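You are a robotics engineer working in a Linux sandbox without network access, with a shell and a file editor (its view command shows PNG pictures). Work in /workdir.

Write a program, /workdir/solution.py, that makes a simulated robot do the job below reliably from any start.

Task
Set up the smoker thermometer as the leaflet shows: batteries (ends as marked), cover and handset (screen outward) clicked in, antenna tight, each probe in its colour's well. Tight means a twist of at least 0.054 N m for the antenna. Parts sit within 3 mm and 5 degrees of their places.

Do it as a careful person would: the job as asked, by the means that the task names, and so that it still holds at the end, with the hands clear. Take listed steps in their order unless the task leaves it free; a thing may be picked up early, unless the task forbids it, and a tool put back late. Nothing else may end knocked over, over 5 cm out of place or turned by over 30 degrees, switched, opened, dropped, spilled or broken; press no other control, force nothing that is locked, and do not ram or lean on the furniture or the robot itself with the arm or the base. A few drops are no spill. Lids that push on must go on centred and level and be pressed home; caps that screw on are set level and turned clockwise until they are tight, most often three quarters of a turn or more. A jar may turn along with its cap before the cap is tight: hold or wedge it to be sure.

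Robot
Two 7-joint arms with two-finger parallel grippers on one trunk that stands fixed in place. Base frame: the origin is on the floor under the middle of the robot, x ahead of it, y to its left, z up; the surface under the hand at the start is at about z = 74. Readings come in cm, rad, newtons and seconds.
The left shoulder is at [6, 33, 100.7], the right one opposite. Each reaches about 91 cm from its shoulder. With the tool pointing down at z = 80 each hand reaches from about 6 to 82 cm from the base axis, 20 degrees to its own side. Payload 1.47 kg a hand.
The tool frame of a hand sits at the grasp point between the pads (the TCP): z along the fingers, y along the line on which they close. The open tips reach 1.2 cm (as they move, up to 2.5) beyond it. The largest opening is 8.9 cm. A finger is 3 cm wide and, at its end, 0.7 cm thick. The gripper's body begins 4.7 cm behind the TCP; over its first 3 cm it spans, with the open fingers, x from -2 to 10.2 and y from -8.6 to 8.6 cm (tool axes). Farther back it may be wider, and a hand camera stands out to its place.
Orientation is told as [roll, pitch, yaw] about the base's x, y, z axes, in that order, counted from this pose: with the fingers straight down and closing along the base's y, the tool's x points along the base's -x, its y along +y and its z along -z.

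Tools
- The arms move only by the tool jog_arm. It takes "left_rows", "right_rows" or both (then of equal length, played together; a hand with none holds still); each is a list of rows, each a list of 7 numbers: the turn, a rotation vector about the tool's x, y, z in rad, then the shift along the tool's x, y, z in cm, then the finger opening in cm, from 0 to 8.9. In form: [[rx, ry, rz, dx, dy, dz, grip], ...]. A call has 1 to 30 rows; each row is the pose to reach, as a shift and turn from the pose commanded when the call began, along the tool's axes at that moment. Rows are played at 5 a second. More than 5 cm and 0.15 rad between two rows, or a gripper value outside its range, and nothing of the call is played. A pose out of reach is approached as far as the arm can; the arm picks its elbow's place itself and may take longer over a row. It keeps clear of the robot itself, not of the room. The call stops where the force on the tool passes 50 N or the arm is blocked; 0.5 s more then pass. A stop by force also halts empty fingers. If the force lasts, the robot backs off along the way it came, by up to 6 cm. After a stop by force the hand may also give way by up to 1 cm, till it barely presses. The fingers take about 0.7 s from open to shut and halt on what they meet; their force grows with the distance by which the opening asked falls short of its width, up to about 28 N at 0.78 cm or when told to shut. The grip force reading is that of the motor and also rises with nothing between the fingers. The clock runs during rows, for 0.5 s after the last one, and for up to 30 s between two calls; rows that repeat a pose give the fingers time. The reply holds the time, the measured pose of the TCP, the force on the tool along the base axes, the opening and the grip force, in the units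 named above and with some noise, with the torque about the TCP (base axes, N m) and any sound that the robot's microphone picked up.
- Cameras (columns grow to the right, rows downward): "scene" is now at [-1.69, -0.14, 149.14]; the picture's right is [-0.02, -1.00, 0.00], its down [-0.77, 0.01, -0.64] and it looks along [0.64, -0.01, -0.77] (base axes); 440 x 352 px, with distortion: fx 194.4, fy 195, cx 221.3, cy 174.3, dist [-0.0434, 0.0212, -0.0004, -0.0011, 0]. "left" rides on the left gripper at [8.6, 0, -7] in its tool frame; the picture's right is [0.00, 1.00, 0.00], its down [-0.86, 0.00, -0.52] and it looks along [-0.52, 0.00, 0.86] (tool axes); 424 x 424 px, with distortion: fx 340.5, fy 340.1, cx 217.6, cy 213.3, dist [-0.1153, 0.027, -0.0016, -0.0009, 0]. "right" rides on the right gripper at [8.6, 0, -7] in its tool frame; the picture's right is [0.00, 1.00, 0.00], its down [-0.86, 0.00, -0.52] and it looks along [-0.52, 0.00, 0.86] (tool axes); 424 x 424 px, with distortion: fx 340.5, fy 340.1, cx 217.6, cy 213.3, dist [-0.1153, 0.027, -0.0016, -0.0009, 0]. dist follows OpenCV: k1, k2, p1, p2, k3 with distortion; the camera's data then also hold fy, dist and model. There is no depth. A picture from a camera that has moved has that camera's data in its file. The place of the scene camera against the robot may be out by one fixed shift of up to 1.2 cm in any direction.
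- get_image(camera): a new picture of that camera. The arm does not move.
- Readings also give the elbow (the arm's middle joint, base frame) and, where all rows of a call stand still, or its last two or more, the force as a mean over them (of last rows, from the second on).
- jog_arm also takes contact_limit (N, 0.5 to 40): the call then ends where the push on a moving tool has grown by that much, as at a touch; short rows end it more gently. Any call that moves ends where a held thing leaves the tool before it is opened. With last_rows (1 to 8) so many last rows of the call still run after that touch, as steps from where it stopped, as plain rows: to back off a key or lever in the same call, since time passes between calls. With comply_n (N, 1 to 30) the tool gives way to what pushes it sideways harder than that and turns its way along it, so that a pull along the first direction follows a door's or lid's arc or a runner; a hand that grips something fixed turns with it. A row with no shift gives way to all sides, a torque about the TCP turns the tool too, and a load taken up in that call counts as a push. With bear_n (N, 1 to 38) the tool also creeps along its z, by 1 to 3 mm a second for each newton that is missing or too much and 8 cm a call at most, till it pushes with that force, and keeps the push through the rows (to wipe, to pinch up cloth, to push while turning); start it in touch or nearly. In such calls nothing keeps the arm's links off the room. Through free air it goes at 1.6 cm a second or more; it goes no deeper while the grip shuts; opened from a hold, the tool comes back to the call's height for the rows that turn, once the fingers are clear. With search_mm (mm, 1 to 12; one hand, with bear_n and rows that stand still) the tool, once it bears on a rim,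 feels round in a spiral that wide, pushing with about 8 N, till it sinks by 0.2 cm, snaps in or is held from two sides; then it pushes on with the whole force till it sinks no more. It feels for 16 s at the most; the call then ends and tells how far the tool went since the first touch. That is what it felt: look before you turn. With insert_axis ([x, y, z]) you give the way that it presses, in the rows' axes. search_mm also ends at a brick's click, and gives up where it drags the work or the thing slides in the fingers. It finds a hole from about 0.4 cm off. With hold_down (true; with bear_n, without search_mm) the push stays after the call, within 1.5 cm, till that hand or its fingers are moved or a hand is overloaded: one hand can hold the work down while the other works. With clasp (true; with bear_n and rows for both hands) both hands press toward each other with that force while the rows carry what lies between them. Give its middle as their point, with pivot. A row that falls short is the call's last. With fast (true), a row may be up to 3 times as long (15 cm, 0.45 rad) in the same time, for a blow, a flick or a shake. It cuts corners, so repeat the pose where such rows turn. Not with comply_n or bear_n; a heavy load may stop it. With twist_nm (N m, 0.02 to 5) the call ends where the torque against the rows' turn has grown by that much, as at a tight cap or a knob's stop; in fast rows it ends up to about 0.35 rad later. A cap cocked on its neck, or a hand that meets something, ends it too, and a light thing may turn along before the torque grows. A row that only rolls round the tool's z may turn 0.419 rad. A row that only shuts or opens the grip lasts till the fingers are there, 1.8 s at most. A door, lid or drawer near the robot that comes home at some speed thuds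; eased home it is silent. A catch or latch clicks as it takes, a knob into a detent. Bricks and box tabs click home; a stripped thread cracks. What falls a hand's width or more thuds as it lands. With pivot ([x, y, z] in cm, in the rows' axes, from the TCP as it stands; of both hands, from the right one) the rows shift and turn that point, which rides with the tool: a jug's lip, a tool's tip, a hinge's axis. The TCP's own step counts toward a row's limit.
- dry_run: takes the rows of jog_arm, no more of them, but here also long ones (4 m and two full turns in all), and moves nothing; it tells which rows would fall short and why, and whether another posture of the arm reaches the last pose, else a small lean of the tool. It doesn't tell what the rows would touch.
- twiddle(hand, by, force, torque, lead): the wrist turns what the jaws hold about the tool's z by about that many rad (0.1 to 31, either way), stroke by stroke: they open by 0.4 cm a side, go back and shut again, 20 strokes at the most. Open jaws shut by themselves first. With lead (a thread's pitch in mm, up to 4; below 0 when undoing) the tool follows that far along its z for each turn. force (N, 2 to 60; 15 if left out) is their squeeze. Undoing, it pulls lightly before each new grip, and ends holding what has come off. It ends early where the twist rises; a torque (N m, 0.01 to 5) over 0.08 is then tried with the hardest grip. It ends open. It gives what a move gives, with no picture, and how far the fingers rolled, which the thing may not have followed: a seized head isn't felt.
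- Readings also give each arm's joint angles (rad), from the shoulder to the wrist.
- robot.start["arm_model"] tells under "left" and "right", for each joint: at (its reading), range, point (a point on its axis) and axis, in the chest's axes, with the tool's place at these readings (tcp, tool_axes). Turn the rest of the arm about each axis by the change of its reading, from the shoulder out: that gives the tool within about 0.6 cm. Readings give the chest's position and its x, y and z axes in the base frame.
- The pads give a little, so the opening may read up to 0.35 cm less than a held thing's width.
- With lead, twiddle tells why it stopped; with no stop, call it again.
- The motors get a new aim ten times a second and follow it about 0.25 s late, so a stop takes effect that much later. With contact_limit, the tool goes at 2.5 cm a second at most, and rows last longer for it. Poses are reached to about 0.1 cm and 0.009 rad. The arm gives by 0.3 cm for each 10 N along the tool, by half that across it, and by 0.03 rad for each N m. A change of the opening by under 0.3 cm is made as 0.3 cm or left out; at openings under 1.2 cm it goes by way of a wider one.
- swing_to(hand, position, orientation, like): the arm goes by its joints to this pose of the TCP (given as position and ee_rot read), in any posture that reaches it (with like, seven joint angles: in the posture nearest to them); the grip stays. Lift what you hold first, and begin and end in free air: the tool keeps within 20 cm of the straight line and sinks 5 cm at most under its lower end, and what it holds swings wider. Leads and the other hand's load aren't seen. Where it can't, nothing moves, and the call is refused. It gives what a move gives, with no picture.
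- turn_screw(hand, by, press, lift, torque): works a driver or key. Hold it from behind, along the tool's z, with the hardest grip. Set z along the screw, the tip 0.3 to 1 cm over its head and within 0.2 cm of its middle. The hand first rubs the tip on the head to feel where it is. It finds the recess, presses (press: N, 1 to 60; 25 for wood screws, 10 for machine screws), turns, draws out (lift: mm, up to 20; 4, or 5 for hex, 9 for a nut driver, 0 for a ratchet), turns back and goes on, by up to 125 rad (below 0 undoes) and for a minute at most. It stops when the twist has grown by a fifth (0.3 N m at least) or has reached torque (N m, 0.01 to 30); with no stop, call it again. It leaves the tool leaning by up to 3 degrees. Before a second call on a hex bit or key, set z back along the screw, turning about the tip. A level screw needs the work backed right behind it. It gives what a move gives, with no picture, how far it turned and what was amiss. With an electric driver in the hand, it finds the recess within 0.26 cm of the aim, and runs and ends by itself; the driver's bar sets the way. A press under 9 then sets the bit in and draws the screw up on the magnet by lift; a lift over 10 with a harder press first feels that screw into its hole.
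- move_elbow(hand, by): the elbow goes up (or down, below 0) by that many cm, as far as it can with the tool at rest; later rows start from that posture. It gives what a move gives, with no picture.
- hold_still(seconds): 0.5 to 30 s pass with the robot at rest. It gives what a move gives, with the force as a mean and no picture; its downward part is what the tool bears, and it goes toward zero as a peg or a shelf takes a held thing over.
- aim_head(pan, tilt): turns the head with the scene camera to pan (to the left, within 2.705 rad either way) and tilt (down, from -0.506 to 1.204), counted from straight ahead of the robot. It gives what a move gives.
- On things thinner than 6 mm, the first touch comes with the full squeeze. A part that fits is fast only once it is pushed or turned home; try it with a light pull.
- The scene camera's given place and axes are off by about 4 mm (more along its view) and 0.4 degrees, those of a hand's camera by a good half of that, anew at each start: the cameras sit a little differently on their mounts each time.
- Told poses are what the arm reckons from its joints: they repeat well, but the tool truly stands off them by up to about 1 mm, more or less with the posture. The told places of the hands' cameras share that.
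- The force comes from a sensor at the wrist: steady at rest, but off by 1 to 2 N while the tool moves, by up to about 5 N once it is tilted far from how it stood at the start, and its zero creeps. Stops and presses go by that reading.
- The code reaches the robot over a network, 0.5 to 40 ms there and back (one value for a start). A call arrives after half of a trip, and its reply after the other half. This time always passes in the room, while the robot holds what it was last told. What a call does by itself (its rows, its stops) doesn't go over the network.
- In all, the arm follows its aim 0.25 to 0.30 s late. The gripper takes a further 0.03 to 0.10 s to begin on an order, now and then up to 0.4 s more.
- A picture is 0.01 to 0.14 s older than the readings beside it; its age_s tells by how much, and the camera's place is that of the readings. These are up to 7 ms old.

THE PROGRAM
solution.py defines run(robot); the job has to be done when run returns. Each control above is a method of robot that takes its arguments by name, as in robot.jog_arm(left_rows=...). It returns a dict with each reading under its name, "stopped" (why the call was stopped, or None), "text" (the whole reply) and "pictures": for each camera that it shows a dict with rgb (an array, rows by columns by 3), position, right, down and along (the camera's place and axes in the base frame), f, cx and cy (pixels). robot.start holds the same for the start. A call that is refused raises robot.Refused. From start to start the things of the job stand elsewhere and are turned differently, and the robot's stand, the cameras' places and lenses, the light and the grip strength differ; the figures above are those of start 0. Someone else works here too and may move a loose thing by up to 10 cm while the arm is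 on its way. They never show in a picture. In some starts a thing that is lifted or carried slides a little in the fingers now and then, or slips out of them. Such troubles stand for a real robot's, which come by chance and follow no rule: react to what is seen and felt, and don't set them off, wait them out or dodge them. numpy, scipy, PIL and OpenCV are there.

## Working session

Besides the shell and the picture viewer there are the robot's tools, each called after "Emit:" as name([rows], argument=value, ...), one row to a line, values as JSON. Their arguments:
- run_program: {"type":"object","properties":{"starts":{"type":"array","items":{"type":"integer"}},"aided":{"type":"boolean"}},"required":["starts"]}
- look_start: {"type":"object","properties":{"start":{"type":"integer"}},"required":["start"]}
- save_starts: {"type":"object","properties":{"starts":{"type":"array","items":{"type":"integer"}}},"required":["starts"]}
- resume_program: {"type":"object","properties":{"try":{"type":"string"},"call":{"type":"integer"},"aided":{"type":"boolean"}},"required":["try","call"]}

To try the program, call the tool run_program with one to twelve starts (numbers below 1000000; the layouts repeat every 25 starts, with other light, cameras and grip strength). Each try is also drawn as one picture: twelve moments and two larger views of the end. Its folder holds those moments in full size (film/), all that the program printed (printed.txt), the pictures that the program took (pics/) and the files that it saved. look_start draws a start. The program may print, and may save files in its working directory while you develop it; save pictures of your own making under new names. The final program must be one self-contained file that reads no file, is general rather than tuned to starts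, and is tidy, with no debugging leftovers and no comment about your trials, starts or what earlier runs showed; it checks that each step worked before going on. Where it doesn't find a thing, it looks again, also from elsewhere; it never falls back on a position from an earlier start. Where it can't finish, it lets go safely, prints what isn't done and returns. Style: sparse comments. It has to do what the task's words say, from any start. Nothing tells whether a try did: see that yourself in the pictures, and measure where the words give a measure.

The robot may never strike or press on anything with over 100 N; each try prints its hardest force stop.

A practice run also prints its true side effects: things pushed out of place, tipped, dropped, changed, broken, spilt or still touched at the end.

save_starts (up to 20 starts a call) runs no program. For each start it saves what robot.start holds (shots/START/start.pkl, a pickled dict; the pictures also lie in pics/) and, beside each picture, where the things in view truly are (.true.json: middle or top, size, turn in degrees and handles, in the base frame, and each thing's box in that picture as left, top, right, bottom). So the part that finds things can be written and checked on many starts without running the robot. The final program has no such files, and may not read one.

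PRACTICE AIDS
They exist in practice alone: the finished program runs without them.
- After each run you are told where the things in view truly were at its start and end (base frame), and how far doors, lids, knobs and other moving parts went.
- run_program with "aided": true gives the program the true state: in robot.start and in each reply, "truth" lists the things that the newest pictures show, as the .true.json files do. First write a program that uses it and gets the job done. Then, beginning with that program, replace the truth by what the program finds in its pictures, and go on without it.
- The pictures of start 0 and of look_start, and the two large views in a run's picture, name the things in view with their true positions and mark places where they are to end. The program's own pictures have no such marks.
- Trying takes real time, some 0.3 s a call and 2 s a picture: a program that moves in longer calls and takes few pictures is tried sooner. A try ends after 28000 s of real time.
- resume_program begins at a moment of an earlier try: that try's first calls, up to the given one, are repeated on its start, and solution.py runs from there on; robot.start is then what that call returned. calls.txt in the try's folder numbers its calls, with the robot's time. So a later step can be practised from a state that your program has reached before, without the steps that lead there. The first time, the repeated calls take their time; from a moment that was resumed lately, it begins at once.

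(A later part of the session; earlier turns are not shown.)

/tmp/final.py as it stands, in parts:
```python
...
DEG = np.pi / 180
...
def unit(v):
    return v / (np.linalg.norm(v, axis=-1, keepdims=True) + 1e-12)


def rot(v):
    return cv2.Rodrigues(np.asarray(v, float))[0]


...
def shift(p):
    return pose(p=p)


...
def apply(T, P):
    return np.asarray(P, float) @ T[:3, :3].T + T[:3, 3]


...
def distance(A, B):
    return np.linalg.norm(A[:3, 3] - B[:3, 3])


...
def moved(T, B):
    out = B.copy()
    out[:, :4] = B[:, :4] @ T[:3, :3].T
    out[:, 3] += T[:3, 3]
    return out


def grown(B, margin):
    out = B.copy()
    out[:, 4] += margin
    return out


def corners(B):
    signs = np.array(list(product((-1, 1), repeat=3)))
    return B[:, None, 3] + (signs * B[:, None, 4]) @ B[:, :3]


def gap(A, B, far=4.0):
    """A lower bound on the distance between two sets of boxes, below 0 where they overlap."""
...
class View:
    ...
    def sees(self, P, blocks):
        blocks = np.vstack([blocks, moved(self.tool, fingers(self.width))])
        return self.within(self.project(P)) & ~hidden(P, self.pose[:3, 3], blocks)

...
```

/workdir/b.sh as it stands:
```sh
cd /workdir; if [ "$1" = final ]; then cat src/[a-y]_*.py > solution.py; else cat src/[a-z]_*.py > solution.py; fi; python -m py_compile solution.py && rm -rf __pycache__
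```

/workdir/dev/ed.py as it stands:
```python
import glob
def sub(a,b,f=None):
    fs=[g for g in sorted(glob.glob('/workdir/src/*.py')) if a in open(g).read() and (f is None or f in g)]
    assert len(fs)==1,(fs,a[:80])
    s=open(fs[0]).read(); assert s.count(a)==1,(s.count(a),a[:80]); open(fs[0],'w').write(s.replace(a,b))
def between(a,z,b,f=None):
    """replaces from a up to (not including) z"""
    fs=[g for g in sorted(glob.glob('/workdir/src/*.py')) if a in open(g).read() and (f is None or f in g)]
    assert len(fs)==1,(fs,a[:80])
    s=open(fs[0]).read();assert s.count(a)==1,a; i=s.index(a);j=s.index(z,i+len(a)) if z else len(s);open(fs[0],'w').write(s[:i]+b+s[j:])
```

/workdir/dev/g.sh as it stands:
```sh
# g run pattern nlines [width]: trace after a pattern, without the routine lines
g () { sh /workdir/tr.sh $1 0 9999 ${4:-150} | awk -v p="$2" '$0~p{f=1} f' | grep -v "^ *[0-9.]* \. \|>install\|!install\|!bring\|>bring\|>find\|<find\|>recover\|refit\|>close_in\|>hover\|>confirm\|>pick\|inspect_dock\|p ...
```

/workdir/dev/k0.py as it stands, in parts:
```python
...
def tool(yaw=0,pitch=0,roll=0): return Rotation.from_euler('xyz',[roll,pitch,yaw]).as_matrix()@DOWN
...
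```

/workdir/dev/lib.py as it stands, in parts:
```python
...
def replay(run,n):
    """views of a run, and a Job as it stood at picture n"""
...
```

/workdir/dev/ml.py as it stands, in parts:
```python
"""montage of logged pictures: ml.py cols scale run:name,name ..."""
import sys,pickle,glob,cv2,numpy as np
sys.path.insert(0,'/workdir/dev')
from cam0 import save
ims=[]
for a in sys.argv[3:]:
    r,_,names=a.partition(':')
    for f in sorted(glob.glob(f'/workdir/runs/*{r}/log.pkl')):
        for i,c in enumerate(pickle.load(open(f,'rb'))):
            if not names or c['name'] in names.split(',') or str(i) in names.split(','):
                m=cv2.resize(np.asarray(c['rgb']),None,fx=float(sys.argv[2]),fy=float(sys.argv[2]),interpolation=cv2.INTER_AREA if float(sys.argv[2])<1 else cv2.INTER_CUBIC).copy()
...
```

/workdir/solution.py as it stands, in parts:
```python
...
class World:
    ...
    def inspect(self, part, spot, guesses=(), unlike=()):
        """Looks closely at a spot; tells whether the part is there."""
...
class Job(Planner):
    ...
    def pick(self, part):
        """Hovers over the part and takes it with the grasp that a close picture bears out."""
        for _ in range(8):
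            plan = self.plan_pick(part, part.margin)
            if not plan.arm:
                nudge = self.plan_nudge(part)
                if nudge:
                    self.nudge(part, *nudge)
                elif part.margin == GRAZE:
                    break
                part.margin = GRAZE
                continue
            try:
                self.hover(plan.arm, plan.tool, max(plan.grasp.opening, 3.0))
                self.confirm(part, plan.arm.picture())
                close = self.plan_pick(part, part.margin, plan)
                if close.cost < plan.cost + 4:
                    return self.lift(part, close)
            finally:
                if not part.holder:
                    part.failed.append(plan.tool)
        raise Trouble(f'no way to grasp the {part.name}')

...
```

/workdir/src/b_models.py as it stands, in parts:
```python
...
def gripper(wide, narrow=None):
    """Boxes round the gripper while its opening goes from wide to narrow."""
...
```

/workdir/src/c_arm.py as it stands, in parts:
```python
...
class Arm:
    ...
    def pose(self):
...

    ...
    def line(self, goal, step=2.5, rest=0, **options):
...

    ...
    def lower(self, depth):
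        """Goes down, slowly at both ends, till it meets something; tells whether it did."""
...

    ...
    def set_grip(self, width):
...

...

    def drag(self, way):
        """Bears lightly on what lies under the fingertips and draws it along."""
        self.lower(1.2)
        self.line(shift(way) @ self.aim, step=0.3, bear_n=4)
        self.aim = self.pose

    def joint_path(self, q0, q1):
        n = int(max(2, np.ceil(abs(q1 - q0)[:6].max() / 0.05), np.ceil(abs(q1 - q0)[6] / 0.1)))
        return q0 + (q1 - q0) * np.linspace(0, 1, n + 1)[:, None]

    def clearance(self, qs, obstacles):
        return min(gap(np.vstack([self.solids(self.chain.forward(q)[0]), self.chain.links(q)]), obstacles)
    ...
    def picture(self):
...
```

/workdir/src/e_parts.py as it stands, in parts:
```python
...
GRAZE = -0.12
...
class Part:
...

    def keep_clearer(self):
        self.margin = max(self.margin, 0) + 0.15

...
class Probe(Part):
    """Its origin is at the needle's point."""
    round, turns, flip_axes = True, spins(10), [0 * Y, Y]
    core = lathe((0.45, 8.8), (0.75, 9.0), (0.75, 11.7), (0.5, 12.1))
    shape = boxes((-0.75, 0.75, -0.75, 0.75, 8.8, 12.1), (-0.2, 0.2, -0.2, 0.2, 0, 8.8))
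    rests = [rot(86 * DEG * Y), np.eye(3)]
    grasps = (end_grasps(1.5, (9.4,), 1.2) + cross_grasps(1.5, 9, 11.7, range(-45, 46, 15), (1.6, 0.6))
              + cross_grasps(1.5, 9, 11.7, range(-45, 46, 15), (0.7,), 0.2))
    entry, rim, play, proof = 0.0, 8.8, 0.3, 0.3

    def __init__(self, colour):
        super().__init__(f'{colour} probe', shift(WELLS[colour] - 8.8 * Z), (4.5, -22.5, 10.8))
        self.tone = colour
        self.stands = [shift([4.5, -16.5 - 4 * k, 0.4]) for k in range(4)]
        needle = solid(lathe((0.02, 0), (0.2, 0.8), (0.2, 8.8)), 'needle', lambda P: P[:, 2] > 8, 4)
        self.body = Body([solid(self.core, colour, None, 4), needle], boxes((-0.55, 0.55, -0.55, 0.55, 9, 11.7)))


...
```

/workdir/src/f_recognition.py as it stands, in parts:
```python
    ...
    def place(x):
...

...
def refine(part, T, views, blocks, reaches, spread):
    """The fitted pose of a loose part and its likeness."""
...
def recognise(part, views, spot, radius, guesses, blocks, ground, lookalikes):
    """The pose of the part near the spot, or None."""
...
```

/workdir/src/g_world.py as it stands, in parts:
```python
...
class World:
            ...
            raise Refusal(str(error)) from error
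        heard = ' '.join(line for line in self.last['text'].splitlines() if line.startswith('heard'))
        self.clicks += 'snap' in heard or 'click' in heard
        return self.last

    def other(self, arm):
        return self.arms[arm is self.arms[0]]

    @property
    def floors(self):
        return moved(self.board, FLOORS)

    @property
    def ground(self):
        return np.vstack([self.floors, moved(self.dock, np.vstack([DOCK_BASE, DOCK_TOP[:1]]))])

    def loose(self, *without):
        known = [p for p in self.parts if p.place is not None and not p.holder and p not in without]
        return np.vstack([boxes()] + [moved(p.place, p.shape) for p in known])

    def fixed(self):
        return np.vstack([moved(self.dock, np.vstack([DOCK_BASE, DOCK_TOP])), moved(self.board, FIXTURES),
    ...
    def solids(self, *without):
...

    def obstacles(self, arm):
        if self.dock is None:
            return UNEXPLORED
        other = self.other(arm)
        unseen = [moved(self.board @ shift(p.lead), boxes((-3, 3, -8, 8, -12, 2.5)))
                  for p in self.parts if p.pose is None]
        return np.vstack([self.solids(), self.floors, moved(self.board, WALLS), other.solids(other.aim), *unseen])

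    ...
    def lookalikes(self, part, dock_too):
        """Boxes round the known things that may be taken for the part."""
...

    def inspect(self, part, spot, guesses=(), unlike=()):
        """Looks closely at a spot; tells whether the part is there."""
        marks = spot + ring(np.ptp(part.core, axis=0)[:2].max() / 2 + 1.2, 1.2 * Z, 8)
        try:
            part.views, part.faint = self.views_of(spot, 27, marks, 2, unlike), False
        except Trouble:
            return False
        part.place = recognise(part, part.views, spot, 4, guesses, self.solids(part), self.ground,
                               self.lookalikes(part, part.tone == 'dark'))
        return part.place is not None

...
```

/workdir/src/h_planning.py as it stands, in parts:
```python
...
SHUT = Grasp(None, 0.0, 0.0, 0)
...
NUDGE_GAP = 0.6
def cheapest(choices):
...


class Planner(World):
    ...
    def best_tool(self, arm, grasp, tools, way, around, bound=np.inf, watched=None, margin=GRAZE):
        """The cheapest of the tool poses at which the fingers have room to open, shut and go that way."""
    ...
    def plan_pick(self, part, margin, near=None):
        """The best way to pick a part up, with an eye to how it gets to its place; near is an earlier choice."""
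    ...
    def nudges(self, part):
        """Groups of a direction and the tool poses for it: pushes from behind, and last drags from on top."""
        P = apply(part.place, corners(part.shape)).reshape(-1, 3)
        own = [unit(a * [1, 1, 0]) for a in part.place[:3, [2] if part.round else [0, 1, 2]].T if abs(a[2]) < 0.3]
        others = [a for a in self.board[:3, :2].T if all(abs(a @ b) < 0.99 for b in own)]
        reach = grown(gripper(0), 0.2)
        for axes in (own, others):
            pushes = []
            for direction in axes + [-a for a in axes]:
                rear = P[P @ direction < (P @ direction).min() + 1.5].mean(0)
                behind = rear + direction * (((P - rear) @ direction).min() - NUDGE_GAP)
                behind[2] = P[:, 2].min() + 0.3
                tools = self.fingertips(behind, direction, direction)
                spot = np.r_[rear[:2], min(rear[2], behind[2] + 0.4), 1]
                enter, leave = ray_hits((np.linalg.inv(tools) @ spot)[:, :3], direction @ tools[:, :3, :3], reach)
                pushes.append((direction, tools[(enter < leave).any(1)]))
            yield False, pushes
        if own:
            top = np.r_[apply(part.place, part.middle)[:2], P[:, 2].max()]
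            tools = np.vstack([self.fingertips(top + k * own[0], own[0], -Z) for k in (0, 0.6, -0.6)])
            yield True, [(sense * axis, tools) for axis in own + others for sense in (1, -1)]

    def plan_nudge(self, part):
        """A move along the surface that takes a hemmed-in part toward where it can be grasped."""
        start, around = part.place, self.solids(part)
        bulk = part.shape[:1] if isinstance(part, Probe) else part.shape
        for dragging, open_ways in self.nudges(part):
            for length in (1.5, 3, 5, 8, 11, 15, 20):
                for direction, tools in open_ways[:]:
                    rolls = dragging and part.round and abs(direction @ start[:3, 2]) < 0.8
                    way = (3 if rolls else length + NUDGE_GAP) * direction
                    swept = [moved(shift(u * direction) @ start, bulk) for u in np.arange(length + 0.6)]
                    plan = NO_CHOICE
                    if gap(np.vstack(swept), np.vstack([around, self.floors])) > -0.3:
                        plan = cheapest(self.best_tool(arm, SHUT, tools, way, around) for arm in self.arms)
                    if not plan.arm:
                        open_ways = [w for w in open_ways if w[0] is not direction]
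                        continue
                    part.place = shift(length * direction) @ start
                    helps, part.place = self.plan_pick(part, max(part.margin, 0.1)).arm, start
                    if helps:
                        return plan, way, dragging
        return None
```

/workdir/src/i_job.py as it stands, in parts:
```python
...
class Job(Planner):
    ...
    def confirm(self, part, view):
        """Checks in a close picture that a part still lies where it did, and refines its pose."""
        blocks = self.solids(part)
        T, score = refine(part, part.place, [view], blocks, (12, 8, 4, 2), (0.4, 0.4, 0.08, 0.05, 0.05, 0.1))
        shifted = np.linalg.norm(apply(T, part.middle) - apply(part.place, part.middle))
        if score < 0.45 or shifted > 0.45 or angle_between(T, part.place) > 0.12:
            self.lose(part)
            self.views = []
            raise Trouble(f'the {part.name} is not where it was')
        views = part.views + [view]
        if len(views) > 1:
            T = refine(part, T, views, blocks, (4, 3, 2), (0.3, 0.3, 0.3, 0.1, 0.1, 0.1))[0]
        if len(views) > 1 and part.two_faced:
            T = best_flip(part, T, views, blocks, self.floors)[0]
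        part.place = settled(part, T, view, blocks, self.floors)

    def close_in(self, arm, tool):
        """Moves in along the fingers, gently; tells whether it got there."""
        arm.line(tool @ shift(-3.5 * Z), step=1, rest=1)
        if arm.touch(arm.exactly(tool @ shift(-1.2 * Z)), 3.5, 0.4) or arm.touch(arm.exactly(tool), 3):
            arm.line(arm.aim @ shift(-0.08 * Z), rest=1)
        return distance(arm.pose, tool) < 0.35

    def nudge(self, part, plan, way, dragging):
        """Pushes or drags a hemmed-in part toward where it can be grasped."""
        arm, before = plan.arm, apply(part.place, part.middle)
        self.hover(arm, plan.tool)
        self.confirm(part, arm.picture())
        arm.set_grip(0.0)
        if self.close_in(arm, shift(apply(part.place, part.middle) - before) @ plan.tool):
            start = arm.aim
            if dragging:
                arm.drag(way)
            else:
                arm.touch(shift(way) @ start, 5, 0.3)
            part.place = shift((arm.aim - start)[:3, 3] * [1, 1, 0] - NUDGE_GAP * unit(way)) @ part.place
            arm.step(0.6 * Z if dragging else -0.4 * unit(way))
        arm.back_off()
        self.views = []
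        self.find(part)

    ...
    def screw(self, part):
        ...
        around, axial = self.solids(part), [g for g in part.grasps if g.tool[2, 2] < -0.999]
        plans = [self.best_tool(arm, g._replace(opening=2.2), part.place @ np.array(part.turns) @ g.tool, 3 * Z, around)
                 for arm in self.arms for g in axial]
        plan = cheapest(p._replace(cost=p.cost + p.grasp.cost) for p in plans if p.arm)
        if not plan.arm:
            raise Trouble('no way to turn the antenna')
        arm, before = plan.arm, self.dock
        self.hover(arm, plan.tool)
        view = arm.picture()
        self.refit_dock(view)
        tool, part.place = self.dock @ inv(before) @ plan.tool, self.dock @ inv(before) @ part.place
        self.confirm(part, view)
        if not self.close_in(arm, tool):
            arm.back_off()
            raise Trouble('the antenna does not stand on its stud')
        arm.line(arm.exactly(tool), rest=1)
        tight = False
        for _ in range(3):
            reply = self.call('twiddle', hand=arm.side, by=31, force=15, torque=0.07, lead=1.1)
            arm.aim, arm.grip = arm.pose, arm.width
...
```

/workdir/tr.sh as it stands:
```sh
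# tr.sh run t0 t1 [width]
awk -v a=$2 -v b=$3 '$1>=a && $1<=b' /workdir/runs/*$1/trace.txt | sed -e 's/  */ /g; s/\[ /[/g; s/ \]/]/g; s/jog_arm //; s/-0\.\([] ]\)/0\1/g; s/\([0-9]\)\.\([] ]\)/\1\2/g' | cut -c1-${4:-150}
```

```bash
cd /workdir && grep -n "stopped" runs/048_start277/trace.txt | grep -v "as much as" | cut -c1-260; grep -n -A12 ">nudge" runs/048_start277/trace.txt | cut -c1-220 | head -60; cat runs/048_start277/printed.txt; tail -5 runs/048_start277/calls.txt | cut -c1-200
```

```text
758: 805.1     . jog_arm r 30  p[ 77.4  -27.78  77.99] w0.00 F[-0.3 -0.2  2.6] stopped in row 16 (right hand): the force on the tool passed its limit at 50 N (the readings are from after the stop); the commanded pose is now the m 
540: 560.0    >nudge red probe Choice(2.1 right T([ 77.45 -22.6   78.51] x[-0.15 -0.99 -0.04] z[ 0.17  0.02 -0.98]) open 0.0) [  1.67 -15.51  -0.  ] True
541- 560.0     >hover right T([ 77.45 -22.6   78.51] x[-0.15 -0.99 -0.04] z[ 0.17  0.02 -0.98])
542- 575.5      . jog_arm r 1  p[ 60.24 -22.45 101.77] w3.05 F[ 0.4  0.3 -0.1]  
543- 581.7      . swing_to r   p[ 76.45 -22.74  84.41] w3.05 F[0.5 0.1 0. ]  
544- 581.7     picture 51 right
545- 581.7     >confirm red probe view51
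546- 581.7     <confirm None T([ 76.69 -11.81  74.07] x[ 0.   -0.05 -1.  ] z[ 0.05 -1.    0.05])
547- 582.9     . jog_arm r 1  p[ 76.45 -22.73  84.4 ] w0.00 F[0.5 0.  0. ]  
548- 582.9     >close_in right T([ 77.61 -22.37  78.25] x[-0.15 -0.99 -0.04] z[ 0.17  0.02 -0.98])
549- 584.2      . jog_arm r 4  p[ 76.98 -22.46  81.64] w0.00 F[0.4 0.9 0.2]  
550- 586.0      . jog_arm r 6 3.5 p[ 77.42 -22.4   79.46] w0.00 F[0.4 0.5 0.6]  
551- 588.0      . jog_arm r 7 3 p[ 77.58 -22.39  78.26] w0.00 F[0.3 0.4 0.4]  
552- 588.0     <close_in True 
--
610: 616.5    >nudge red probe Choice(1.9 right T([ 77.62 -22.39  78.02] x[-0.2  -0.98 -0.  ] z[ 0.17 -0.03 -0.98]) open 0.0) [  0.08 -20.6    0.06] True
611- 616.5     >hover right T([ 77.62 -22.39  78.02] x[-0.2  -0.98 -0.  ] z[ 0.17 -0.03 -0.98])
612- 647.7      . jog_arm r 1  p[ 73.64 -29.87  92.02] w2.97 F[0.9 0.6 0. ]  
613- 649.0      . swing_to r   p[ 77.09 -22.3   84.95] w2.97 F[0.4 0.  0.2]  
614- 649.0     picture 56 right
615- 649.0     >confirm red probe view56
616- 649.0     <confirm None T([ 79.67 -12.13  74.75] x[ 0.  0. -1.] z[-0.2  -0.98 -0.  ])
617- 650.5     . jog_arm r 1  p[ 77.09 -22.34  84.94] w0.00 F[0.8 0.1 0.2]  
618- 650.5     >close_in right T([ 77.64 -22.38  78.05] x[-0.2  -0.98 -0.  ] z[ 0.17 -0.03 -0.98])
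619- 652.1      . jog_arm r 5  p[ 77.09 -22.22  81.49] w0.00 F[0.5 0.4 0.2]  
620- 653.9      . jog_arm r 6 3.5 p[ 77.34 -22.36  79.2 ] w0.00 F[0.5 0.4 0.3]  
621- 655.6      . jog_arm r 6 3 p[ 77.71 -22.43  78.08] w0.00 F[ 0.5 -0.4  0.4]  
622- 655.6     <close_in True 
--
675: 687.1    >nudge red probe Choice(1.8 right T([ 77.55 -23.99  78.11] x[ 0.04 -1.    0.04] z[ 0.17 -0.04 -0.98]) open 0.0) [  0.08 -20.6    0.06] True
676- 687.1     >hover right T([ 77.55 -23.99  78.11] x[ 0.04 -1.    0.04] z[ 0.17 -0.04 -0.98])
677- 718.5      . jog_arm r 1  p[ 73.22 -30.28  91.99] w2.97 F[0.3 0.4 0.1]  
678- 719.7      . swing_to r   p[ 76.51 -23.8   89.07] w2.97 F[ 0.9  0.5 -0.1]  
679- 721.4      . swing_to r   p[ 76.56 -23.77  84.13] w2.97 F[ 0.4  0.3 -0.1]  
680- 721.4     picture 62 right
681- 721.4     >confirm red probe view62
682- 721.4     <confirm None T([ 79.5  -13.26  74.75] x[ 0.  0. -1.] z[-0.21 -0.98 -0.  ])
683- 723.6     . jog_arm r 1  p[ 76.49 -23.8   83.97] w0.00 F[ 0.5  0.  -0.3]  
684- 723.6     >close_in right T([ 77.58 -23.97  78.1 ] x[ 0.04 -1.    0.04] z[ 0.17 -0.04 -0.98])
685- 725.0      . jog_arm r 4  p[ 77.   -23.82  81.52] w0.00 F[ 0.3 -0.2  0. ]  
686- 726.8      . jog_arm r 6 3.5 p[ 77.38 -23.96  79.36] w0.00 F[ 0.8  0.4 -0.2]  
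687- 728.8      . jog_arm r 7 3 p[ 77.56 -23.96  78.  ] w0.00 F[0.6 0.5 0. ]  
--
743: 763.4    >nudge red probe Choice(1.6 right T([ 77.38 -23.53  78.11] x[-0.   -1.    0.04] z[ 0.17 -0.05 -0.98]) open 0.0) [  0.08 -20.6    0.06] True
744- 763.4     >hover right T([ 77.38 -23.53  78.11] x[-0.   -1.    0.04] z[ 0.17 -0.05 -0.98])
745- 791.4      . jog_arm r 1  p[ 73.42 -30.52  92.03] w2.97 F[0.7 0.1 0.4]  
746- 792.7      . swing_to r   p[ 76.36 -23.21  83.98] w2.97 F[ 0.3  0.  -0.3]  
747- 792.7     picture 69 right
748- 792.7     >confirm red probe view69
749- 792.7     <confirm None T([ 80.11 -13.6   74.75] x[-0. -0. -1.] z[-0.26 -0.97  0.  ])
750- 793.8     . jog_arm r 1  p[ 76.36 -23.26  83.98] w0.00 F[0.4 0.1 0.1]  
751- 793.8     >close_in right T([ 77.39 -23.5   78.11] x[-0.   -1.    0.04] z[ 0.17 -0.05 -0.98])
752- 795.2      . jog_arm r 4  p[ 76.82 -23.3   81.55] w0.00 F[ 0.3  0.2 -0.1]  
753- 797.0      . jog_arm r 6 3.5 p[ 77.21 -23.46  79.31] w0.00 F[ 0.5  0.2 -0.2]  
754- 799.0      . jog_arm r 7 3 p[ 77.37 -23.54  78.14] w0.00 F[ 0.8  0.  -0.2]  
755- 799.0     <close_in True 
--
802: 817.3    >nudge red probe Choice(1.6 right T([ 77.57 -26.98  78.08] x[-0.03  1.   -0.04] z[ 0.17 -0.04 -0.98]) open 0.0) [  0.08 -20.6    0.06] True
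803- 817.3     >hover right T([ 77.57 -26.98  78.08] x[-0.03  1.   -0.04] z[ 0.17 -0.04 -0.98])
804- 840.3      . jog_arm r 1  p[ 73.46 -20.51  90.77] w3.05 F[ 0.5  0.  -0.3]  
805- 842.2      . swing_to r   p[ 77.05 -26.69  85.06] w3.05 F[ 0.7 -0.3 -0.5]  
the battery slipped; trying again
the red probe slipped; trying again
t 1372 cpu 301 pics 121 calls 564
681 1361.7 s swing_to
682 1361.7 s get_image
683 1367.9 s swing_to
684 1368.0 s get_image
685 1371.5 s swing_to
```

```bash
cd /workdir && sed -n '553,558p;623,628p;688,694p;756,762p;806,822p' runs/048_start277/trace.txt | cut -c1-220
```

```text
 589.5     . jog_arm r 7 2.5 p[ 77.63 -22.36  78.  ] w0.00 F[0.6 0.2 0.4] stopped in row 5 (right hand): the force on the tool changed by as much as was asked; the commanded pose now lies on the row's line, as far along 
 590.7     . jog_arm r 5 2.5 p[ 77.65 -22.36  78.  ] w0.00 F[ 0.4 -0.3  0.5] stopped in row 3 (right hand): the force on the tool changed by as much as was asked; the commanded pose now lies on the row's line, as far alo
 597.3     . jog_arm r 30  p[ 78.8  -31.33  76.55] w0.00 F[-0.2  2.2  3.5]  
 602.2     . jog_arm r 22  p[ 79.5  -37.81  76.55] w0.00 F[0.5 2.2 3.7]  
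 603.2     . jog_arm r 1  p[ 79.59 -37.88  77.03] w0.00 F[0.4 0.5 0. ]  
 604.5     . jog_arm r 4  p[ 78.76 -37.88  81.39] w0.00 F[ 0.9  0.  -0.6]  
 657.0     . jog_arm r 7 2.5 p[ 77.67 -22.43  77.93] w0.00 F[0.4 0.2 0.1] stopped in row 4 (right hand): the force on the tool changed by as much as was asked; the commanded pose now lies on the row's line, as far along 
 658.2     . jog_arm r 6 2.5 p[ 77.68 -22.43  77.93] w0.00 F[0.4 0.1 0.5] stopped in row 3 (right hand): the force on the tool changed by as much as was asked; the commanded pose now lies on the row's line, as far along 
 664.8     . jog_arm r 30  p[ 77.99 -31.38  76.49] w0.00 F[0.6 2.7 4.8]  
 671.4     . jog_arm r 30  p[ 78.02 -40.29  76.49] w0.00 F[-0.2  2.7  4.4]  
 673.7     . jog_arm r 9  p[ 78.06 -42.94  76.5 ] w0.00 F[-0.4  2.6  4.6]  
 674.7     . jog_arm r 1  p[ 78.01 -43.08  76.85] w0.00 F[ 0.4  0.2 -0.2]  
 728.8     <close_in True 
 730.0     . jog_arm r 7 2.5 p[ 77.59 -23.96  77.98] w0.00 F[0.6 0.2 0.5] stopped in row 4 (right hand): the force on the tool changed by as much as was asked; the commanded pose now lies on the row's line, as far along 
 731.2     . jog_arm r 6 2.5 p[ 77.63 -23.98  78.  ] w0.00 F[ 0.8 -0.1  0.8] stopped in row 3 (right hand): the force on the tool changed by as much as was asked; the commanded pose now lies on the row's line, as far alo
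 737.8     . jog_arm r 30  p[ 77.93 -32.92  76.54] w0.00 F[1.  2.1 3.2]  
 744.3     . jog_arm r 30  p[ 77.99 -41.83  76.56] w0.00 F[0.8 2.6 3.5]  
 746.7     . jog_arm r 9  p[ 77.91 -44.63  76.56] w0.00 F[0.  2.6 3.9]  
 747.5     . jog_arm r 1  p[ 77.89 -44.66  77.03] w0.00 F[ 0.2  0.1 -0.4]  
 800.3     . jog_arm r 7 2.5 p[ 77.37 -23.54  77.96] w0.00 F[0.2 0.  0.2] stopped in row 4 (right hand): the force on the tool changed by as much as was asked; the commanded pose now lies on the row's line, as far along 
 801.4     . jog_arm r 6 2.5 p[ 77.38 -23.55  77.96] w0.00 F[0.9 0.  0.4] stopped in row 3 (right hand): the force on the tool changed by as much as was asked; the commanded pose now lies on the row's line, as far along 
 805.1     . jog_arm r 30  p[ 77.4  -27.78  77.99] w0.00 F[-0.3 -0.2  2.6] stopped in row 16 (right hand): the force on the tool passed its limit at 50 N (the readings are from after the stop); the commanded pose is now 
 806.0     . jog_arm r 1  p[ 77.38 -27.63  78.55] w0.00 F[ 0.3  0.  -0.3]  
 807.5     . jog_arm r 4  p[ 76.67 -27.43  83.02] w0.00 F[ 0.4 -0.1  0. ]  
 807.5     >find red probe
 807.5      >inspect red probe [ 77.46 -27.33  74.75] [T([ 80.16 -17.24  74.75] x[-0. -0. -1.] z[-0.26 -0.97  0.  ])]
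 842.2     picture 72 right
 842.2     >confirm red probe view72
 842.2     <confirm None T([ 80.25 -15.91  75.01] x[ 0.01  0.03 -1.  ] z[-0.23 -0.97 -0.03])
 844.4     . jog_arm r 1  p[ 77.04 -26.9   85.05] w0.00 F[ 0.5 -0.6 -0.6]  
 844.4     >close_in right T([ 77.55 -27.06  78.02] x[-0.03  1.   -0.04] z[ 0.17 -0.04 -0.98])
 846.0      . jog_arm r 5  p[ 76.98 -26.91  81.46] w0.00 F[ 0.4 -0.1  0. ]  
 847.8      . jog_arm r 6 3.5 p[ 77.34 -27.    79.22] w0.00 F[ 0.5  0.5 -0.3]  
 849.7      . jog_arm r 7 3 p[ 77.5  -27.04  77.98] w0.00 F[ 0.3 -0.2  0.2]  
 849.7     <close_in True 
 850.9     . jog_arm r 7 2.5 p[ 77.53 -27.04  77.97] w0.00 F[ 0.3 -0.3 -0.1] stopped in row 3 (right hand): the force on the tool changed by as much as was asked; the commanded pose now lies on the row's line, as far alo
 852.0     . jog_arm r 6 2.5 p[ 77.54 -27.05  77.98] w0.00 F[-0.2  0.1 -0.3] stopped in row 3 (right hand): the force on the tool changed by as much as was asked; the commanded pose now lies on the row's line, as far alo
 858.6     . jog_arm r 30  p[ 77.87 -36.01  76.54] w0.00 F[0.8 2.6 3.9]  
 865.2     . jog_arm r 30  p[ 77.86 -45.09  76.55] w0.00 F[0.2 2.  3. ]  
 867.6     . jog_arm r 9  p[ 77.86 -47.69  76.54] w0.00 F[0.7 2.  3.6]  
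 868.5     . jog_arm r 1  p[ 77.88 -47.76  77.02] w0.00 F[0.  0.3 0. ]  
 870.0     . jog_arm r 4  p[ 77.1  -47.52  81.45] w0.00 F[ 0.7 -0.1 -0.9]  
 870.0     >find red probe
```

```bash
cd /workdir/dev && rm -f ../v/a.png && python ml.py 3 1 048_start274:49,50,52 048_start275:55,56,60 && ls -la ../v/a.png
```

```text
-rw-r--r-- 1 agent agent 1597542 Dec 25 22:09 ../v/a.png
```

View /workdir/v/a.png

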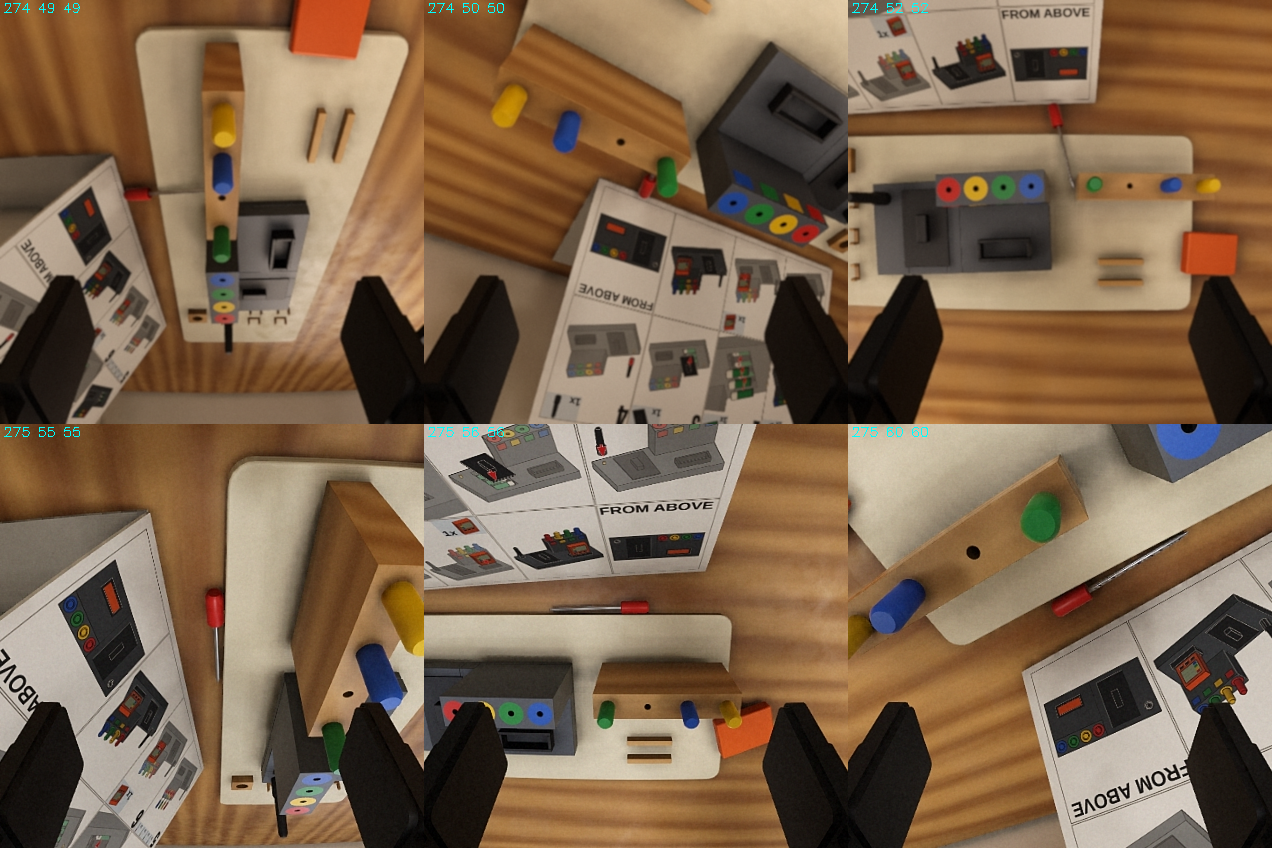

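```bash
cd /workdir && . dev/g.sh; g 048_start274 "INJECT drop red" 40; echo; g 048_start275 "INJECT drop red" 40
```

```text
 543.1 INJECT drop red probe u 0.36
 546.3 !line_up Slipped('the red probe slipped')
p46  551.4 >inspect red probe [63.58 -13 86.09] [T([63.59 -7.01 75.63] z[0 0 1]),T([63.58 -11.01 75.63] x[1 0 0] z[0 0 1]),T([63.57 -15.01 75.64]
p47 p48  559.9 <inspect False None
 559.9 >inspect red probe [63.59 -7 86.08] [T([63.59 -7.01 75.63] z[0 0 1])]
 559.9 <inspect False None
 559.9 >inspect red probe [63.58 -11 86.08] [T([63.58 -11.01 75.63] z[0 0 1])]
 559.9 <inspect False None
 559.9 >inspect red probe [63.57 -15 86.09] [T([63.57 -15.01 75.64] z[0 0 1])]
 559.9 <inspect False None
 559.9 >inspect red probe [63.56 -19 86.1] [T([63.56 -19.01 75.65] z[0 0 1])]
 559.9 <inspect False None
p49  562.5 >inspect red probe [73.23 -3.46 76]
p50 p51  578.5 <inspect False None
p52  586.5 >inspect red probe [73.42 -2.64 76]
p53 p54  600.9 <inspect False None
p55 p56 p57 p58 p59 p60 p61 p62 p63 p64 p65 p66 p67 p68 p69 p70  655.3 !find Lost('the red probe is nowhere to be seen')
 655.3 >finish 

 564.8 INJECT drop red probe u 0.33
 568.7 !line_up Slipped('the red probe slipped')
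p51  574.0 >inspect red probe [63.73 -22.97 86.13] [T([63.73 -17.01 75.66] z[0 0 1]),T([63.74 -21.01 75.68] x[1 0 0] z[0 0 1]),T([63.74 -25.01 75
p52 p53  583.7 <inspect False None
 583.7 >inspect red probe [63.72 -16.97 86.11] [T([63.73 -17.01 75.66] z[0 0 1])]
 583.7 <inspect False None
 583.7 >inspect red probe [63.73 -20.97 86.13] [T([63.74 -21.01 75.68] z[0 0 1])]
 583.7 <inspect False None
 583.7 >inspect red probe [63.73 -24.97 86.14] [T([63.74 -25.01 75.69] z[0 0 1])]
 583.7 <inspect False None
 583.7 >inspect red probe [63.74 -28.97 86.15] [T([63.75 -29.01 75.7] z[0 0 1])]
 583.7 <inspect False None
p54  586.4 >inspect red probe [71.79 -20.38 76]
p55 p56  595.4 <inspect True T([71.27 -9.12 75.54] z[0.07 -0.99 -0.08])
 595.4 <plan_pick Choice(15.6 right T([73.12 -34.53 76.82] z[-0.01 0.08 -1]) open 3.1) 
 595.4 <plan_nudge [Choice(0.9 right T([71.57 -20.15 78.16] z[0 0 -1]) open 0.0),[1.13 -15.56 0],True] 
p57  622.9 <confirm None T([71.89 -9 74.75] z[0.02 -1 0])
 629.0 <close_in True 
 645.0 >inspect red probe [73.19 -34.36 74.75] [T([73.02 -23.91 74.75] z[0.02 -1 0])]
p58 p59  649.9 <inspect False None
 649.9 >inspect red probe [72.19 -20.74 76]
p60  657.0 <inspect True T([71.67 -9.92 73.78] z[0.05 -0.99 0.12])
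 657.0 <plan_pick Choice(17.4 right T([72.88 -32.9 77.31] z[0.01 -0.12 -0.99]) open 3.1) 
 657.0 <plan_nudge [Choice(0.7 right T([72.25 -20.88 78.39] z[0 0 -1]) open 0.0),[0.61 -11.58 0],True] 
p61  683.6 <confirm None T([71.81 -9.8 73.56] z[0.04 -0.99 0.12])
 690.1 <close_in True 
 704.0 >inspect red probe [72.83 -31.11 74.85] [T([72.43 -20.74 73.56] z[0.04 -0.99 0.12])]
p62 p63  711.9 <inspect False None
 711.9 >inspect red probe [72.32 -22.61 76]
 711.9 <inspect True T([72.08 -11.69 74.58] z[0.03 -1 0.02])
 711.9 <plan_pick Choice(10.3 right T([72.65 -34.36 77.18] z[-0.02 0.7 -0.72]) open 3.1) 
 711.9 <plan_nudge [Choice(2.8 right T([72.04 -10.27 77] z[-0.01 0.26 -0.97]) open 0.0),[0.29 -11.6 0],False] 
p64  732.0 !nudge Trouble('the red probe is not where it was')
 732.0 !pick Trouble('the red probe is not where it was')
p65 p66  737.5 >inspect red probe [72.24 -22.12 76]
p67 p68  741.9 <inspect True T([71.98 -11.82 74.78] z[0.03 -1 0])
 741.9 <plan_pick Choice(10.7 right T([72.77 -34.52 77.22] z[-0.02 0.7 -0.71]) open 3.1) 
 741.9 <plan_nudge [Choice(3.3 right T([72.31 -10.99 77.28] z[-0.02 0.5 -0.87]) open 0.0),[0.4 -11.59 0],False] 
p69  769.5 !nudge Trouble('the red probe is not where it was')
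 769.5 !pick Trouble('the red probe is not where it was')
```

```bash
cd /workdir/dev && cat > t50.py <<'E'
from lib import *
def truth(v,name):
    return [t for t in (v.truth or []) if name in t['name']]
for run,pairs in (('048_start274',[(49,50),(49,52)]),('048_start275',[(55,56),(56,60),(55,60)])):
    for a,b in pairs:
        V,J=replay(run,b);p=[q for q in J.parts if q.name=='red probe'][0];p.place=None;p.holder=None
        t=truth(V[a],'red')[0];print(run,a,b,t)
        spot=np.array(t['centre'])
        for occ in (0,1):
            blocks=J.solids(p)
            if occ: blocks=np.vstack([blocks,moved(shift([0,0,-.3]),J.floors[:1])])
            T=recognise(p,[V[a],V[b]],spot,6,[],blocks,J.ground,J.lookalikes(p,False))
            print(' ',occ,None if T is None else (apply(T,[0,0,6.05]),T[:3,2],refine(p,T,[V[a],V[b]],blocks,(2,),(.01,)*6)[1]))
E
python t50.py
```

```text
048_start274 49 50 {'name': 'red probe', 'centre': [69.6, -3.7, 75.7], 'size': [1.5, 1.5, 12.1], 'yaw': 110.0, 'tilt': 100, 'foot_top_z': [73.7, 77.8]}
  0 None
  1 (array([69.543, -3.435, 75.679]), array([ 0.958,  0.23 , -0.173]), np.float64(0.82))
048_start274 49 52 {'name': 'red probe', 'centre': [69.6, -3.7, 75.7], 'size': [1.5, 1.5, 12.1], 'yaw': 110.0, 'tilt': 100, 'foot_top_z': [73.7, 77.8]}
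  0 (array([69.859, -3.604, 75.871]), array([ 0.947,  0.251, -0.201]), np.float64(0.8295454545454546))
  1 (array([69.808, -3.614, 75.878]), array([ 0.946,  0.252, -0.203]), np.float64(0.8181818181818182))
048_start275 55 56 {'name': 'red probe', 'centre': [71.9, -15.1, 74.7], 'size': [1.5, 1.5, 12.1], 'yaw': -178.0, 'tilt': 90, 'foot_top_z': [73.8, 75.6]}
  0 (array([ 71.71 , -15.136,  75.076]), array([ 0.072, -0.995, -0.076]), np.float64(0.6285714285714286))
  1 (array([ 71.701, -15.126,  75.083]), array([ 0.071, -0.994, -0.08 ]), np.float64(0.6601941747572816))
048_start275 56 60 {'name': 'red probe', 'centre': [71.9, -15.1, 74.7], 'size': [1.5, 1.5, 12.1], 'yaw': -178.0, 'tilt': 90, 'foot_top_z': [73.8, 75.6]}
  0 None
  1 None
048_start275 55 60 {'name': 'red probe', 'centre': [71.9, -15.1, 74.7], 'size': [1.5, 1.5, 12.1], 'yaw': -178.0, 'tilt': 90, 'foot_top_z': [73.8, 75.6]}
  0 None
  1 None
```

```bash
cd /workdir && PYTHONPATH=dev python - <<'E'
from ed import *
sub('''    def obstacles(self, arm):''','''    def screens(self, part):
        """What may hide a part from a camera."""
        return np.vstack([self.solids(part), moved(shift(-0.3 * Z), self.floors[:1])])

    def obstacles(self, arm):''')
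sub('''spot, 4, guesses, self.solids(part), self.ground,''','''spot, 4, guesses, self.screens(part), self.ground,''')
sub('''        blocks = self.solids(part)
        T, score = refine(part, part.place, [view], blocks, (12, 8, 4, 2)''','''        blocks = self.screens(part)
        T, score = refine(part, part.place, [view], blocks, (12, 8, 4, 2)''')
sub('''        self.confirm(part, arm.picture())
        arm.set_grip(0.0)''','''        view = arm.picture()
        if view.sees(apply(part.place, part.core), self.screens(part)).mean() > 0.4:
            self.confirm(part, view)
        arm.set_grip(0.0)''')
between('''    def drag(self, way):''','''    def joint_path''','''    def drag(self, way):
        """Bears lightly on what lies under the fingertips and draws it along, till they slide off it."""
        self.lower(1.2)
        top, legs = self.pose[2, 3], int(np.ceil(np.linalg.norm(way) / 1.6))
        for _ in range(legs):
            free = self.line(shift(way / legs) @ self.aim, step=0.2, bear_n=4, contact_limit=12)
            self.aim = pose(self.aim[:3, :3], self.pose[:3, 3])
            if not free or abs(self.aim[2, 3] - top) > 0.4:
                break

''')
sub('''            yield True, [(sense * axis, tools) for axis in own + others for sense in (1, -1)]''',
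'''            axes = [unit(np.cross(own[0], Z))] if part.round else own + others
            yield True, [(sense * axis, tools) for axis in axes for sense in (1, -1)]''')
sub('''                    rolls = dragging and part.round and abs(direction @ start[:3, 2]) < 0.8
                    way = (3 if rolls else length + NUDGE_GAP) * direction''','''                    way = (3 if dragging and part.round else length + NUDGE_GAP) * direction''')
sub('''        return distance(arm.pose, tool) < 0.35''','''        return distance(arm.pose, tool) < 0.4''')
E
cd dev && cat > t51.py <<'E'
from lib import *
def truth(v,name):
    return [t for t in (v.truth or []) if name in t['name']]
for run,a,b in (('048_start274',49,50),('048_start275',55,56),('048_start271',53,54)):
    V,J=replay(run,b);p=[q for q in J.parts if q.name=='red probe'][0];p.place=None;p.holder=None
    t=truth(V[a],'red')[0];print(run,a,b,t)
    spot=np.array(t['centre'])
    T=recognise(p,[V[a],V[b]],spot,6,[],J.screens(p),J.ground,J.lookalikes(p,False))
    print(None if T is None else (apply(T,[0,0,6.05]),T[:3,2]))
    if T is None: continue
    p.place=T
    print('gap to leaflet',gap(moved(T,p.shape),J.leaflet),'board',gap(moved(T,p.shape[:1]),J.floors[:1]))
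    c=J.plan_pick(p,GRAZE);print('pick',c.cost,c.arm and c.tool[:3,2])
    if not c.arm:
        n=J.plan_nudge(p);print('nudge',n and (n[0].cost,n[0].tool[:3,3],n[0].tool[:3,2],n[1],n[2]))
E
time python t51.py
```

```text
048_start274 49 50 {'name': 'red probe', 'centre': [69.6, -3.7, 75.7], 'size': [1.5, 1.5, 12.1], 'yaw': 110.0, 'tilt': 100, 'foot_top_z': [73.7, 77.8]}
(array([69.543, -3.435, 75.679]), array([ 0.958,  0.23 , -0.173]))
gap to leaflet 0.09289492941193345 board 0.7715398311587514
pick inf None
nudge (np.float64(3.726485639173733), array([72.469, -0.589, 77.121]), array([ 0.152,  0.5  , -0.853]), array([-0.023, -8.6  ,  0.015]), False)
048_start275 55 56 {'name': 'red probe', 'centre': [71.9, -15.1, 74.7], 'size': [1.5, 1.5, 12.1], 'yaw': -178.0, 'tilt': 90, 'foot_top_z': [73.8, 75.6]}
(array([ 71.701, -15.126,  75.083]), array([ 0.071, -0.994, -0.08 ]))
gap to leaflet 3.2802391550566883 board -0.0926120981909655
pick inf None
nudge None
048_start271 53 54 {'name': 'red probe', 'centre': [79.6, 17.3, 74.7], 'size': [1.5, 1.5, 12.1], 'yaw': 179.0, 'tilt': 90, 'foot_top_z': [73.7, 75.8]}
(array([79.676, 17.26 , 74.816]), array([-0.048, -0.998, -0.031]))
gap to leaflet 0.08711792699546717 board 2.4079593318421963
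pick inf None
nudge None
real	0m14.094s
user	0m14.013s
sys	0m0.332s
```

```bash
cd /workdir/dev && cat > t52.py <<'E'
from lib import *
def truth(v,name):
    return [t for t in (v.truth or []) if name in t['name']]
for run,a,b in (('048_start275',55,56),('048_start271',53,54)):
    V,J=replay(run,b);p=part=[q for q in J.parts if q.name=='red probe'][0];p.place=None;p.holder=None
    t=truth(V[a],'red')[0]
    spot=np.array(t['centre'])
    T=recognise(p,[V[a],V[b]],spot,6,[],J.screens(p),J.ground,J.lookalikes(p,False))
    p.place=T;print(run,'board',J.board[:3,3],'leaflet',J.leaflet[1,3],J.leaflet[1,0])
    start, around = part.place, J.solids(part);bulk=part.shape[:1]
    for dragging, ways in J.nudges(part):
        for direction,tools in ways:
            out=[]
            for length in (1.5,3,5,8,11,15,20):
                way = (3 if dragging else length + NUDGE_GAP) * direction
                swept = [moved(shift(u * direction) @ start, bulk) for u in np.arange(length + 0.6)]
                g=gap(np.vstack(swept), np.vstack([around, J.floors]))
                if g<-.3: out.append('%s:swept %.2f'%(length,g));break
                plan=cheapest(J.best_tool(arm, SHUT, tools, way, around) for arm in J.arms)
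                if not plan.arm: out.append('%s:notool'%length);break
                part.place = shift(length * direction) @ start
                h=J.plan_pick(part,.1);part.place=start
                out.append('%s:%s'%(length,'%.1f'%h.cost))
            print(dragging,direction,len(tools),out)
E
time python t52.py
```

```text
048_start275 board [59.214 -0.515 75.201] leaflet [89.737 -6.138 87.309] [0.998 0.06  0.002]
False [ 0.072 -0.997 -0.   ] 3208 ['1.5:notool']
False [-0.072  0.997  0.   ] 3208 ['1.5:inf', '3:swept -0.30']
False [1.    0.001 0.001] 912 ['1.5:notool']
False [-1.    -0.001 -0.001] 912 ['1.5:swept -1.43']
True [-0.997 -0.072  0.   ] 4188 ['1.5:swept -1.43']
True [ 0.997  0.072 -0.   ] 4188 ['1.5:notool']
048_start271 board [64.226  9.616 75.2  ] leaflet [95.046  9.487 87.276] [0.999 0.038 0.001]
False [-0.048 -0.999 -0.   ] 3208 ['1.5:inf', '3:inf', '5:inf', '8:inf', '11:notool']
False [0.048 0.999 0.   ] 3208 ['1.5:inf', '3:inf', '5:swept -0.34']
False [1.    0.    0.001] 912 ['1.5:swept -1.81']
False [-1.    -0.    -0.001] 912 ['1.5:notool']
True [-0.999  0.048  0.   ] 4188 ['1.5:inf', '3:swept -0.59']
True [ 0.999 -0.048 -0.   ] 4188 ['1.5:swept -1.80']
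real	0m11.169s
user	0m11.047s
sys	0m0.359s
```

```bash
cd /workdir && PYTHONPATH=dev python - <<'E'
from ed import *
sub('''        P = apply(part.place, corners(part.shape)).reshape(-1, 3)
        own = [unit(a * [1, 1, 0]) for a in part.place[:3, [2] if part.round else [0, 1, 2]].T if abs(a[2]) < 0.3]
        others = [a for a in self.board[:3, :2].T if all(abs(a @ b) < 0.99 for b in own)]
        reach = grown(gripper(0), 0.2)
        for axes in (own, others):
            pushes = []
            for direction in axes + [-a for a in axes]:
''','''        own = [unit(a * [1, 1, 0]) for a in part.place[:3, [2] if part.round else [0, 1, 2]].T if abs(a[2]) < 0.3]
        others, reach = [], grown(gripper(0), 0.2)
        for axis in (*self.board[:3, :2].T, self.leaflet[1, 1]):
            others += [axis] * all(abs(axis @ b) < 0.9998 for b in own + others)
        for axes in (own, others):
            pushes = []
            for direction in axes + [-a for a in axes]:
                endwise = abs(direction @ part.place[:3, 2]) > 0.95
                P = apply(part.place, corners(part.shape if endwise else part.bulk)).reshape(-1, 3)
''')
sub('''            top = np.r_[apply(part.place, part.middle)[:2], P[:, 2].max()]''','''            top = np.r_[apply(part.place, part.middle)[:2], apply(part.place, part.core)[:, 2].max()]''')
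sub('''        bulk = part.shape[:1] if isinstance(part, Probe) else part.shape
''','')
sub('''@ start, bulk) for u''','''@ start, part.bulk) for u''')
sub('''    def keep_clearer(self):''','''    @property
    def bulk(self):
        """The boxes that count when the part is pushed about."""
        return self.shape

    def keep_clearer(self):''')
sub('''    rests = [rot(86 * DEG * Y), np.eye(3)]
''','''    bulk = shape[:1]
    rests = [rot(86 * DEG * Y), np.eye(3)]
''')
E
grep -n "top = np.r_\[apply(part.place" src/h_planning.py; cd dev; sed -i 's/bulk=part.shape\[:1\]/bulk=part.bulk/' t52.py; time python t52.py; python t51.py
```

```text
187:            top = np.r_[apply(part.place, part.middle)[:2], apply(part.place, part.core)[:, 2].max()]
048_start275 board [59.214 -0.515 75.201] leaflet [89.737 -6.138 87.309] [0.998 0.06  0.002]
False [ 0.072 -0.997 -0.   ] 3208 ['1.5:notool']
False [-0.072  0.997  0.   ] 3208 ['1.5:inf', '3:swept -0.30']
False [1.    0.001 0.001] 912 ['1.5:notool']
False [-0.001  1.    -0.003] 916 ['1.5:inf', '3:inf', '5:inf', '8:inf', '11:inf', '15:inf', '20:inf']
False [-1.    -0.001 -0.001] 912 ['1.5:swept -1.43']
False [ 0.001 -1.     0.003] 910 ['1.5:notool']
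True [-0.997 -0.072  0.   ] 4188 ['1.5:swept -1.43']
True [ 0.997  0.072 -0.   ] 4188 ['1.5:notool']
048_start271 board [64.226  9.616 75.2  ] leaflet [95.046  9.487 87.276] [0.999 0.038 0.001]
False [-0.048 -0.999 -0.   ] 3208 ['1.5:inf', '3:inf', '5:inf', '8:inf', '11:notool']
False [0.048 0.999 0.   ] 3208 ['1.5:inf', '3:inf', '5:swept -0.34']
False [1.    0.    0.001] 912 ['1.5:swept -1.81']
False [-0.  1. -0.] 912 ['1.5:inf', '3:inf', '5:inf', '8:inf', '11:swept -0.32']
False [-0.038  0.999 -0.   ] 912 ['1.5:inf', '3:inf', '5:inf', '8:inf', '11:inf', '15:inf', '20:19.5']
False [-1.    -0.    -0.001] 912 ['1.5:notool']
False [ 0. -1.  0.] 912 ['1.5:inf', '3:inf', '5:inf', '8:inf', '11:inf', '15:notool']
False [ 0.038 -0.999  0.   ] 912 ['1.5:inf', '3:inf', '5:inf', '8:inf', '11:inf', '15:inf', '20:inf']
True [-0.999  0.048  0.   ] 4188 ['1.5:inf', '3:swept -0.59']
True [ 0.999 -0.048 -0.   ] 4188 ['1.5:swept -1.80']
048_start274 49 50 {'name': 'red probe', 'centre': [69.6, -3.7, 75.7], 'size': [1.5, 1.5, 12.1], 'yaw': 110.0, 'tilt': 100, 'foot_top_z': [73.7, 77.8]}
(array([69.543, -3.435, 75.679]), array([ 0.958,  0.23 , -0.173]))
gap to leaflet 0.09289492941193345 board 0.7715398311587514
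pick inf None
nudge (np.float64(4.338341355417948), array([73.023,  0.144, 77.004]), array([ 0.168,  0.258, -0.951]), array([-0.023, -8.6  ,  0.015]), False)
048_start275 55 56 {'name': 'red probe', 'centre': [71.9, -15.1, 74.7], 'size': [1.5, 1.5, 12.1], 'yaw': -178.0, 'tilt': 90, 'foot_top_z': [73.8, 75.6]}
(array([ 71.701, -15.126,  75.083]), array([ 0.071, -0.994, -0.08 ]))
gap to leaflet 3.2802391550566883 board -0.0926120981909655
pick inf None
nudge None
048_start271 53 54 {'name': 'red probe', 'centre': [79.6, 17.3, 74.7], 'size': [1.5, 1.5, 12.1], 'yaw': 179.0, 'tilt': 90, 'foot_top_z': [73.7, 75.8]}
(array([79.676, 17.26 , 74.816]), array([-0.048, -0.998, -0.031]))
gap to leaflet 0.08711792699546717 board 2.4079593318421963
pick inf None
nudge (np.float64(3.6301756936635363), array([78.438, 10.41 , 77.095]), array([ 0.315, -0.488, -0.814]), array([-0.777, 20.585, -0.003]), False)
real	0m24.626s
user	0m24.416s
sys	0m0.440s
```

```bash
cd /workdir && PYTHONPATH=dev python - <<'E'
from ed import *
sub('''        for _ in range(8):
            plan = self.plan_pick(part, part.margin)
            if not plan.arm:
                nudge = self.plan_nudge(part)
                if nudge:
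                    self.nudge(part, *nudge)
                elif part.margin == GRAZE:
                    break
                part.margin = GRAZE
                continue
''','''        seen = []
        for _ in range(8):
            plan = self.plan_pick(part, part.margin)
            if not plan.arm:
                nudge = self.plan_nudge(part)
                if nudge:
                    self.nudge(part, *nudge)
                elif part.margin == GRAZE:
                    seen += part.views
                    if len(seen) > 4 or not self.inspect(part, apply(part.place, part.middle), unlike=seen):
                        break
                part.margin = GRAZE
                continue
''')
E
sh b.sh && grep -n "^FAULTS" solution.py
```

```text
2369:FAULTS = 'BP'
```

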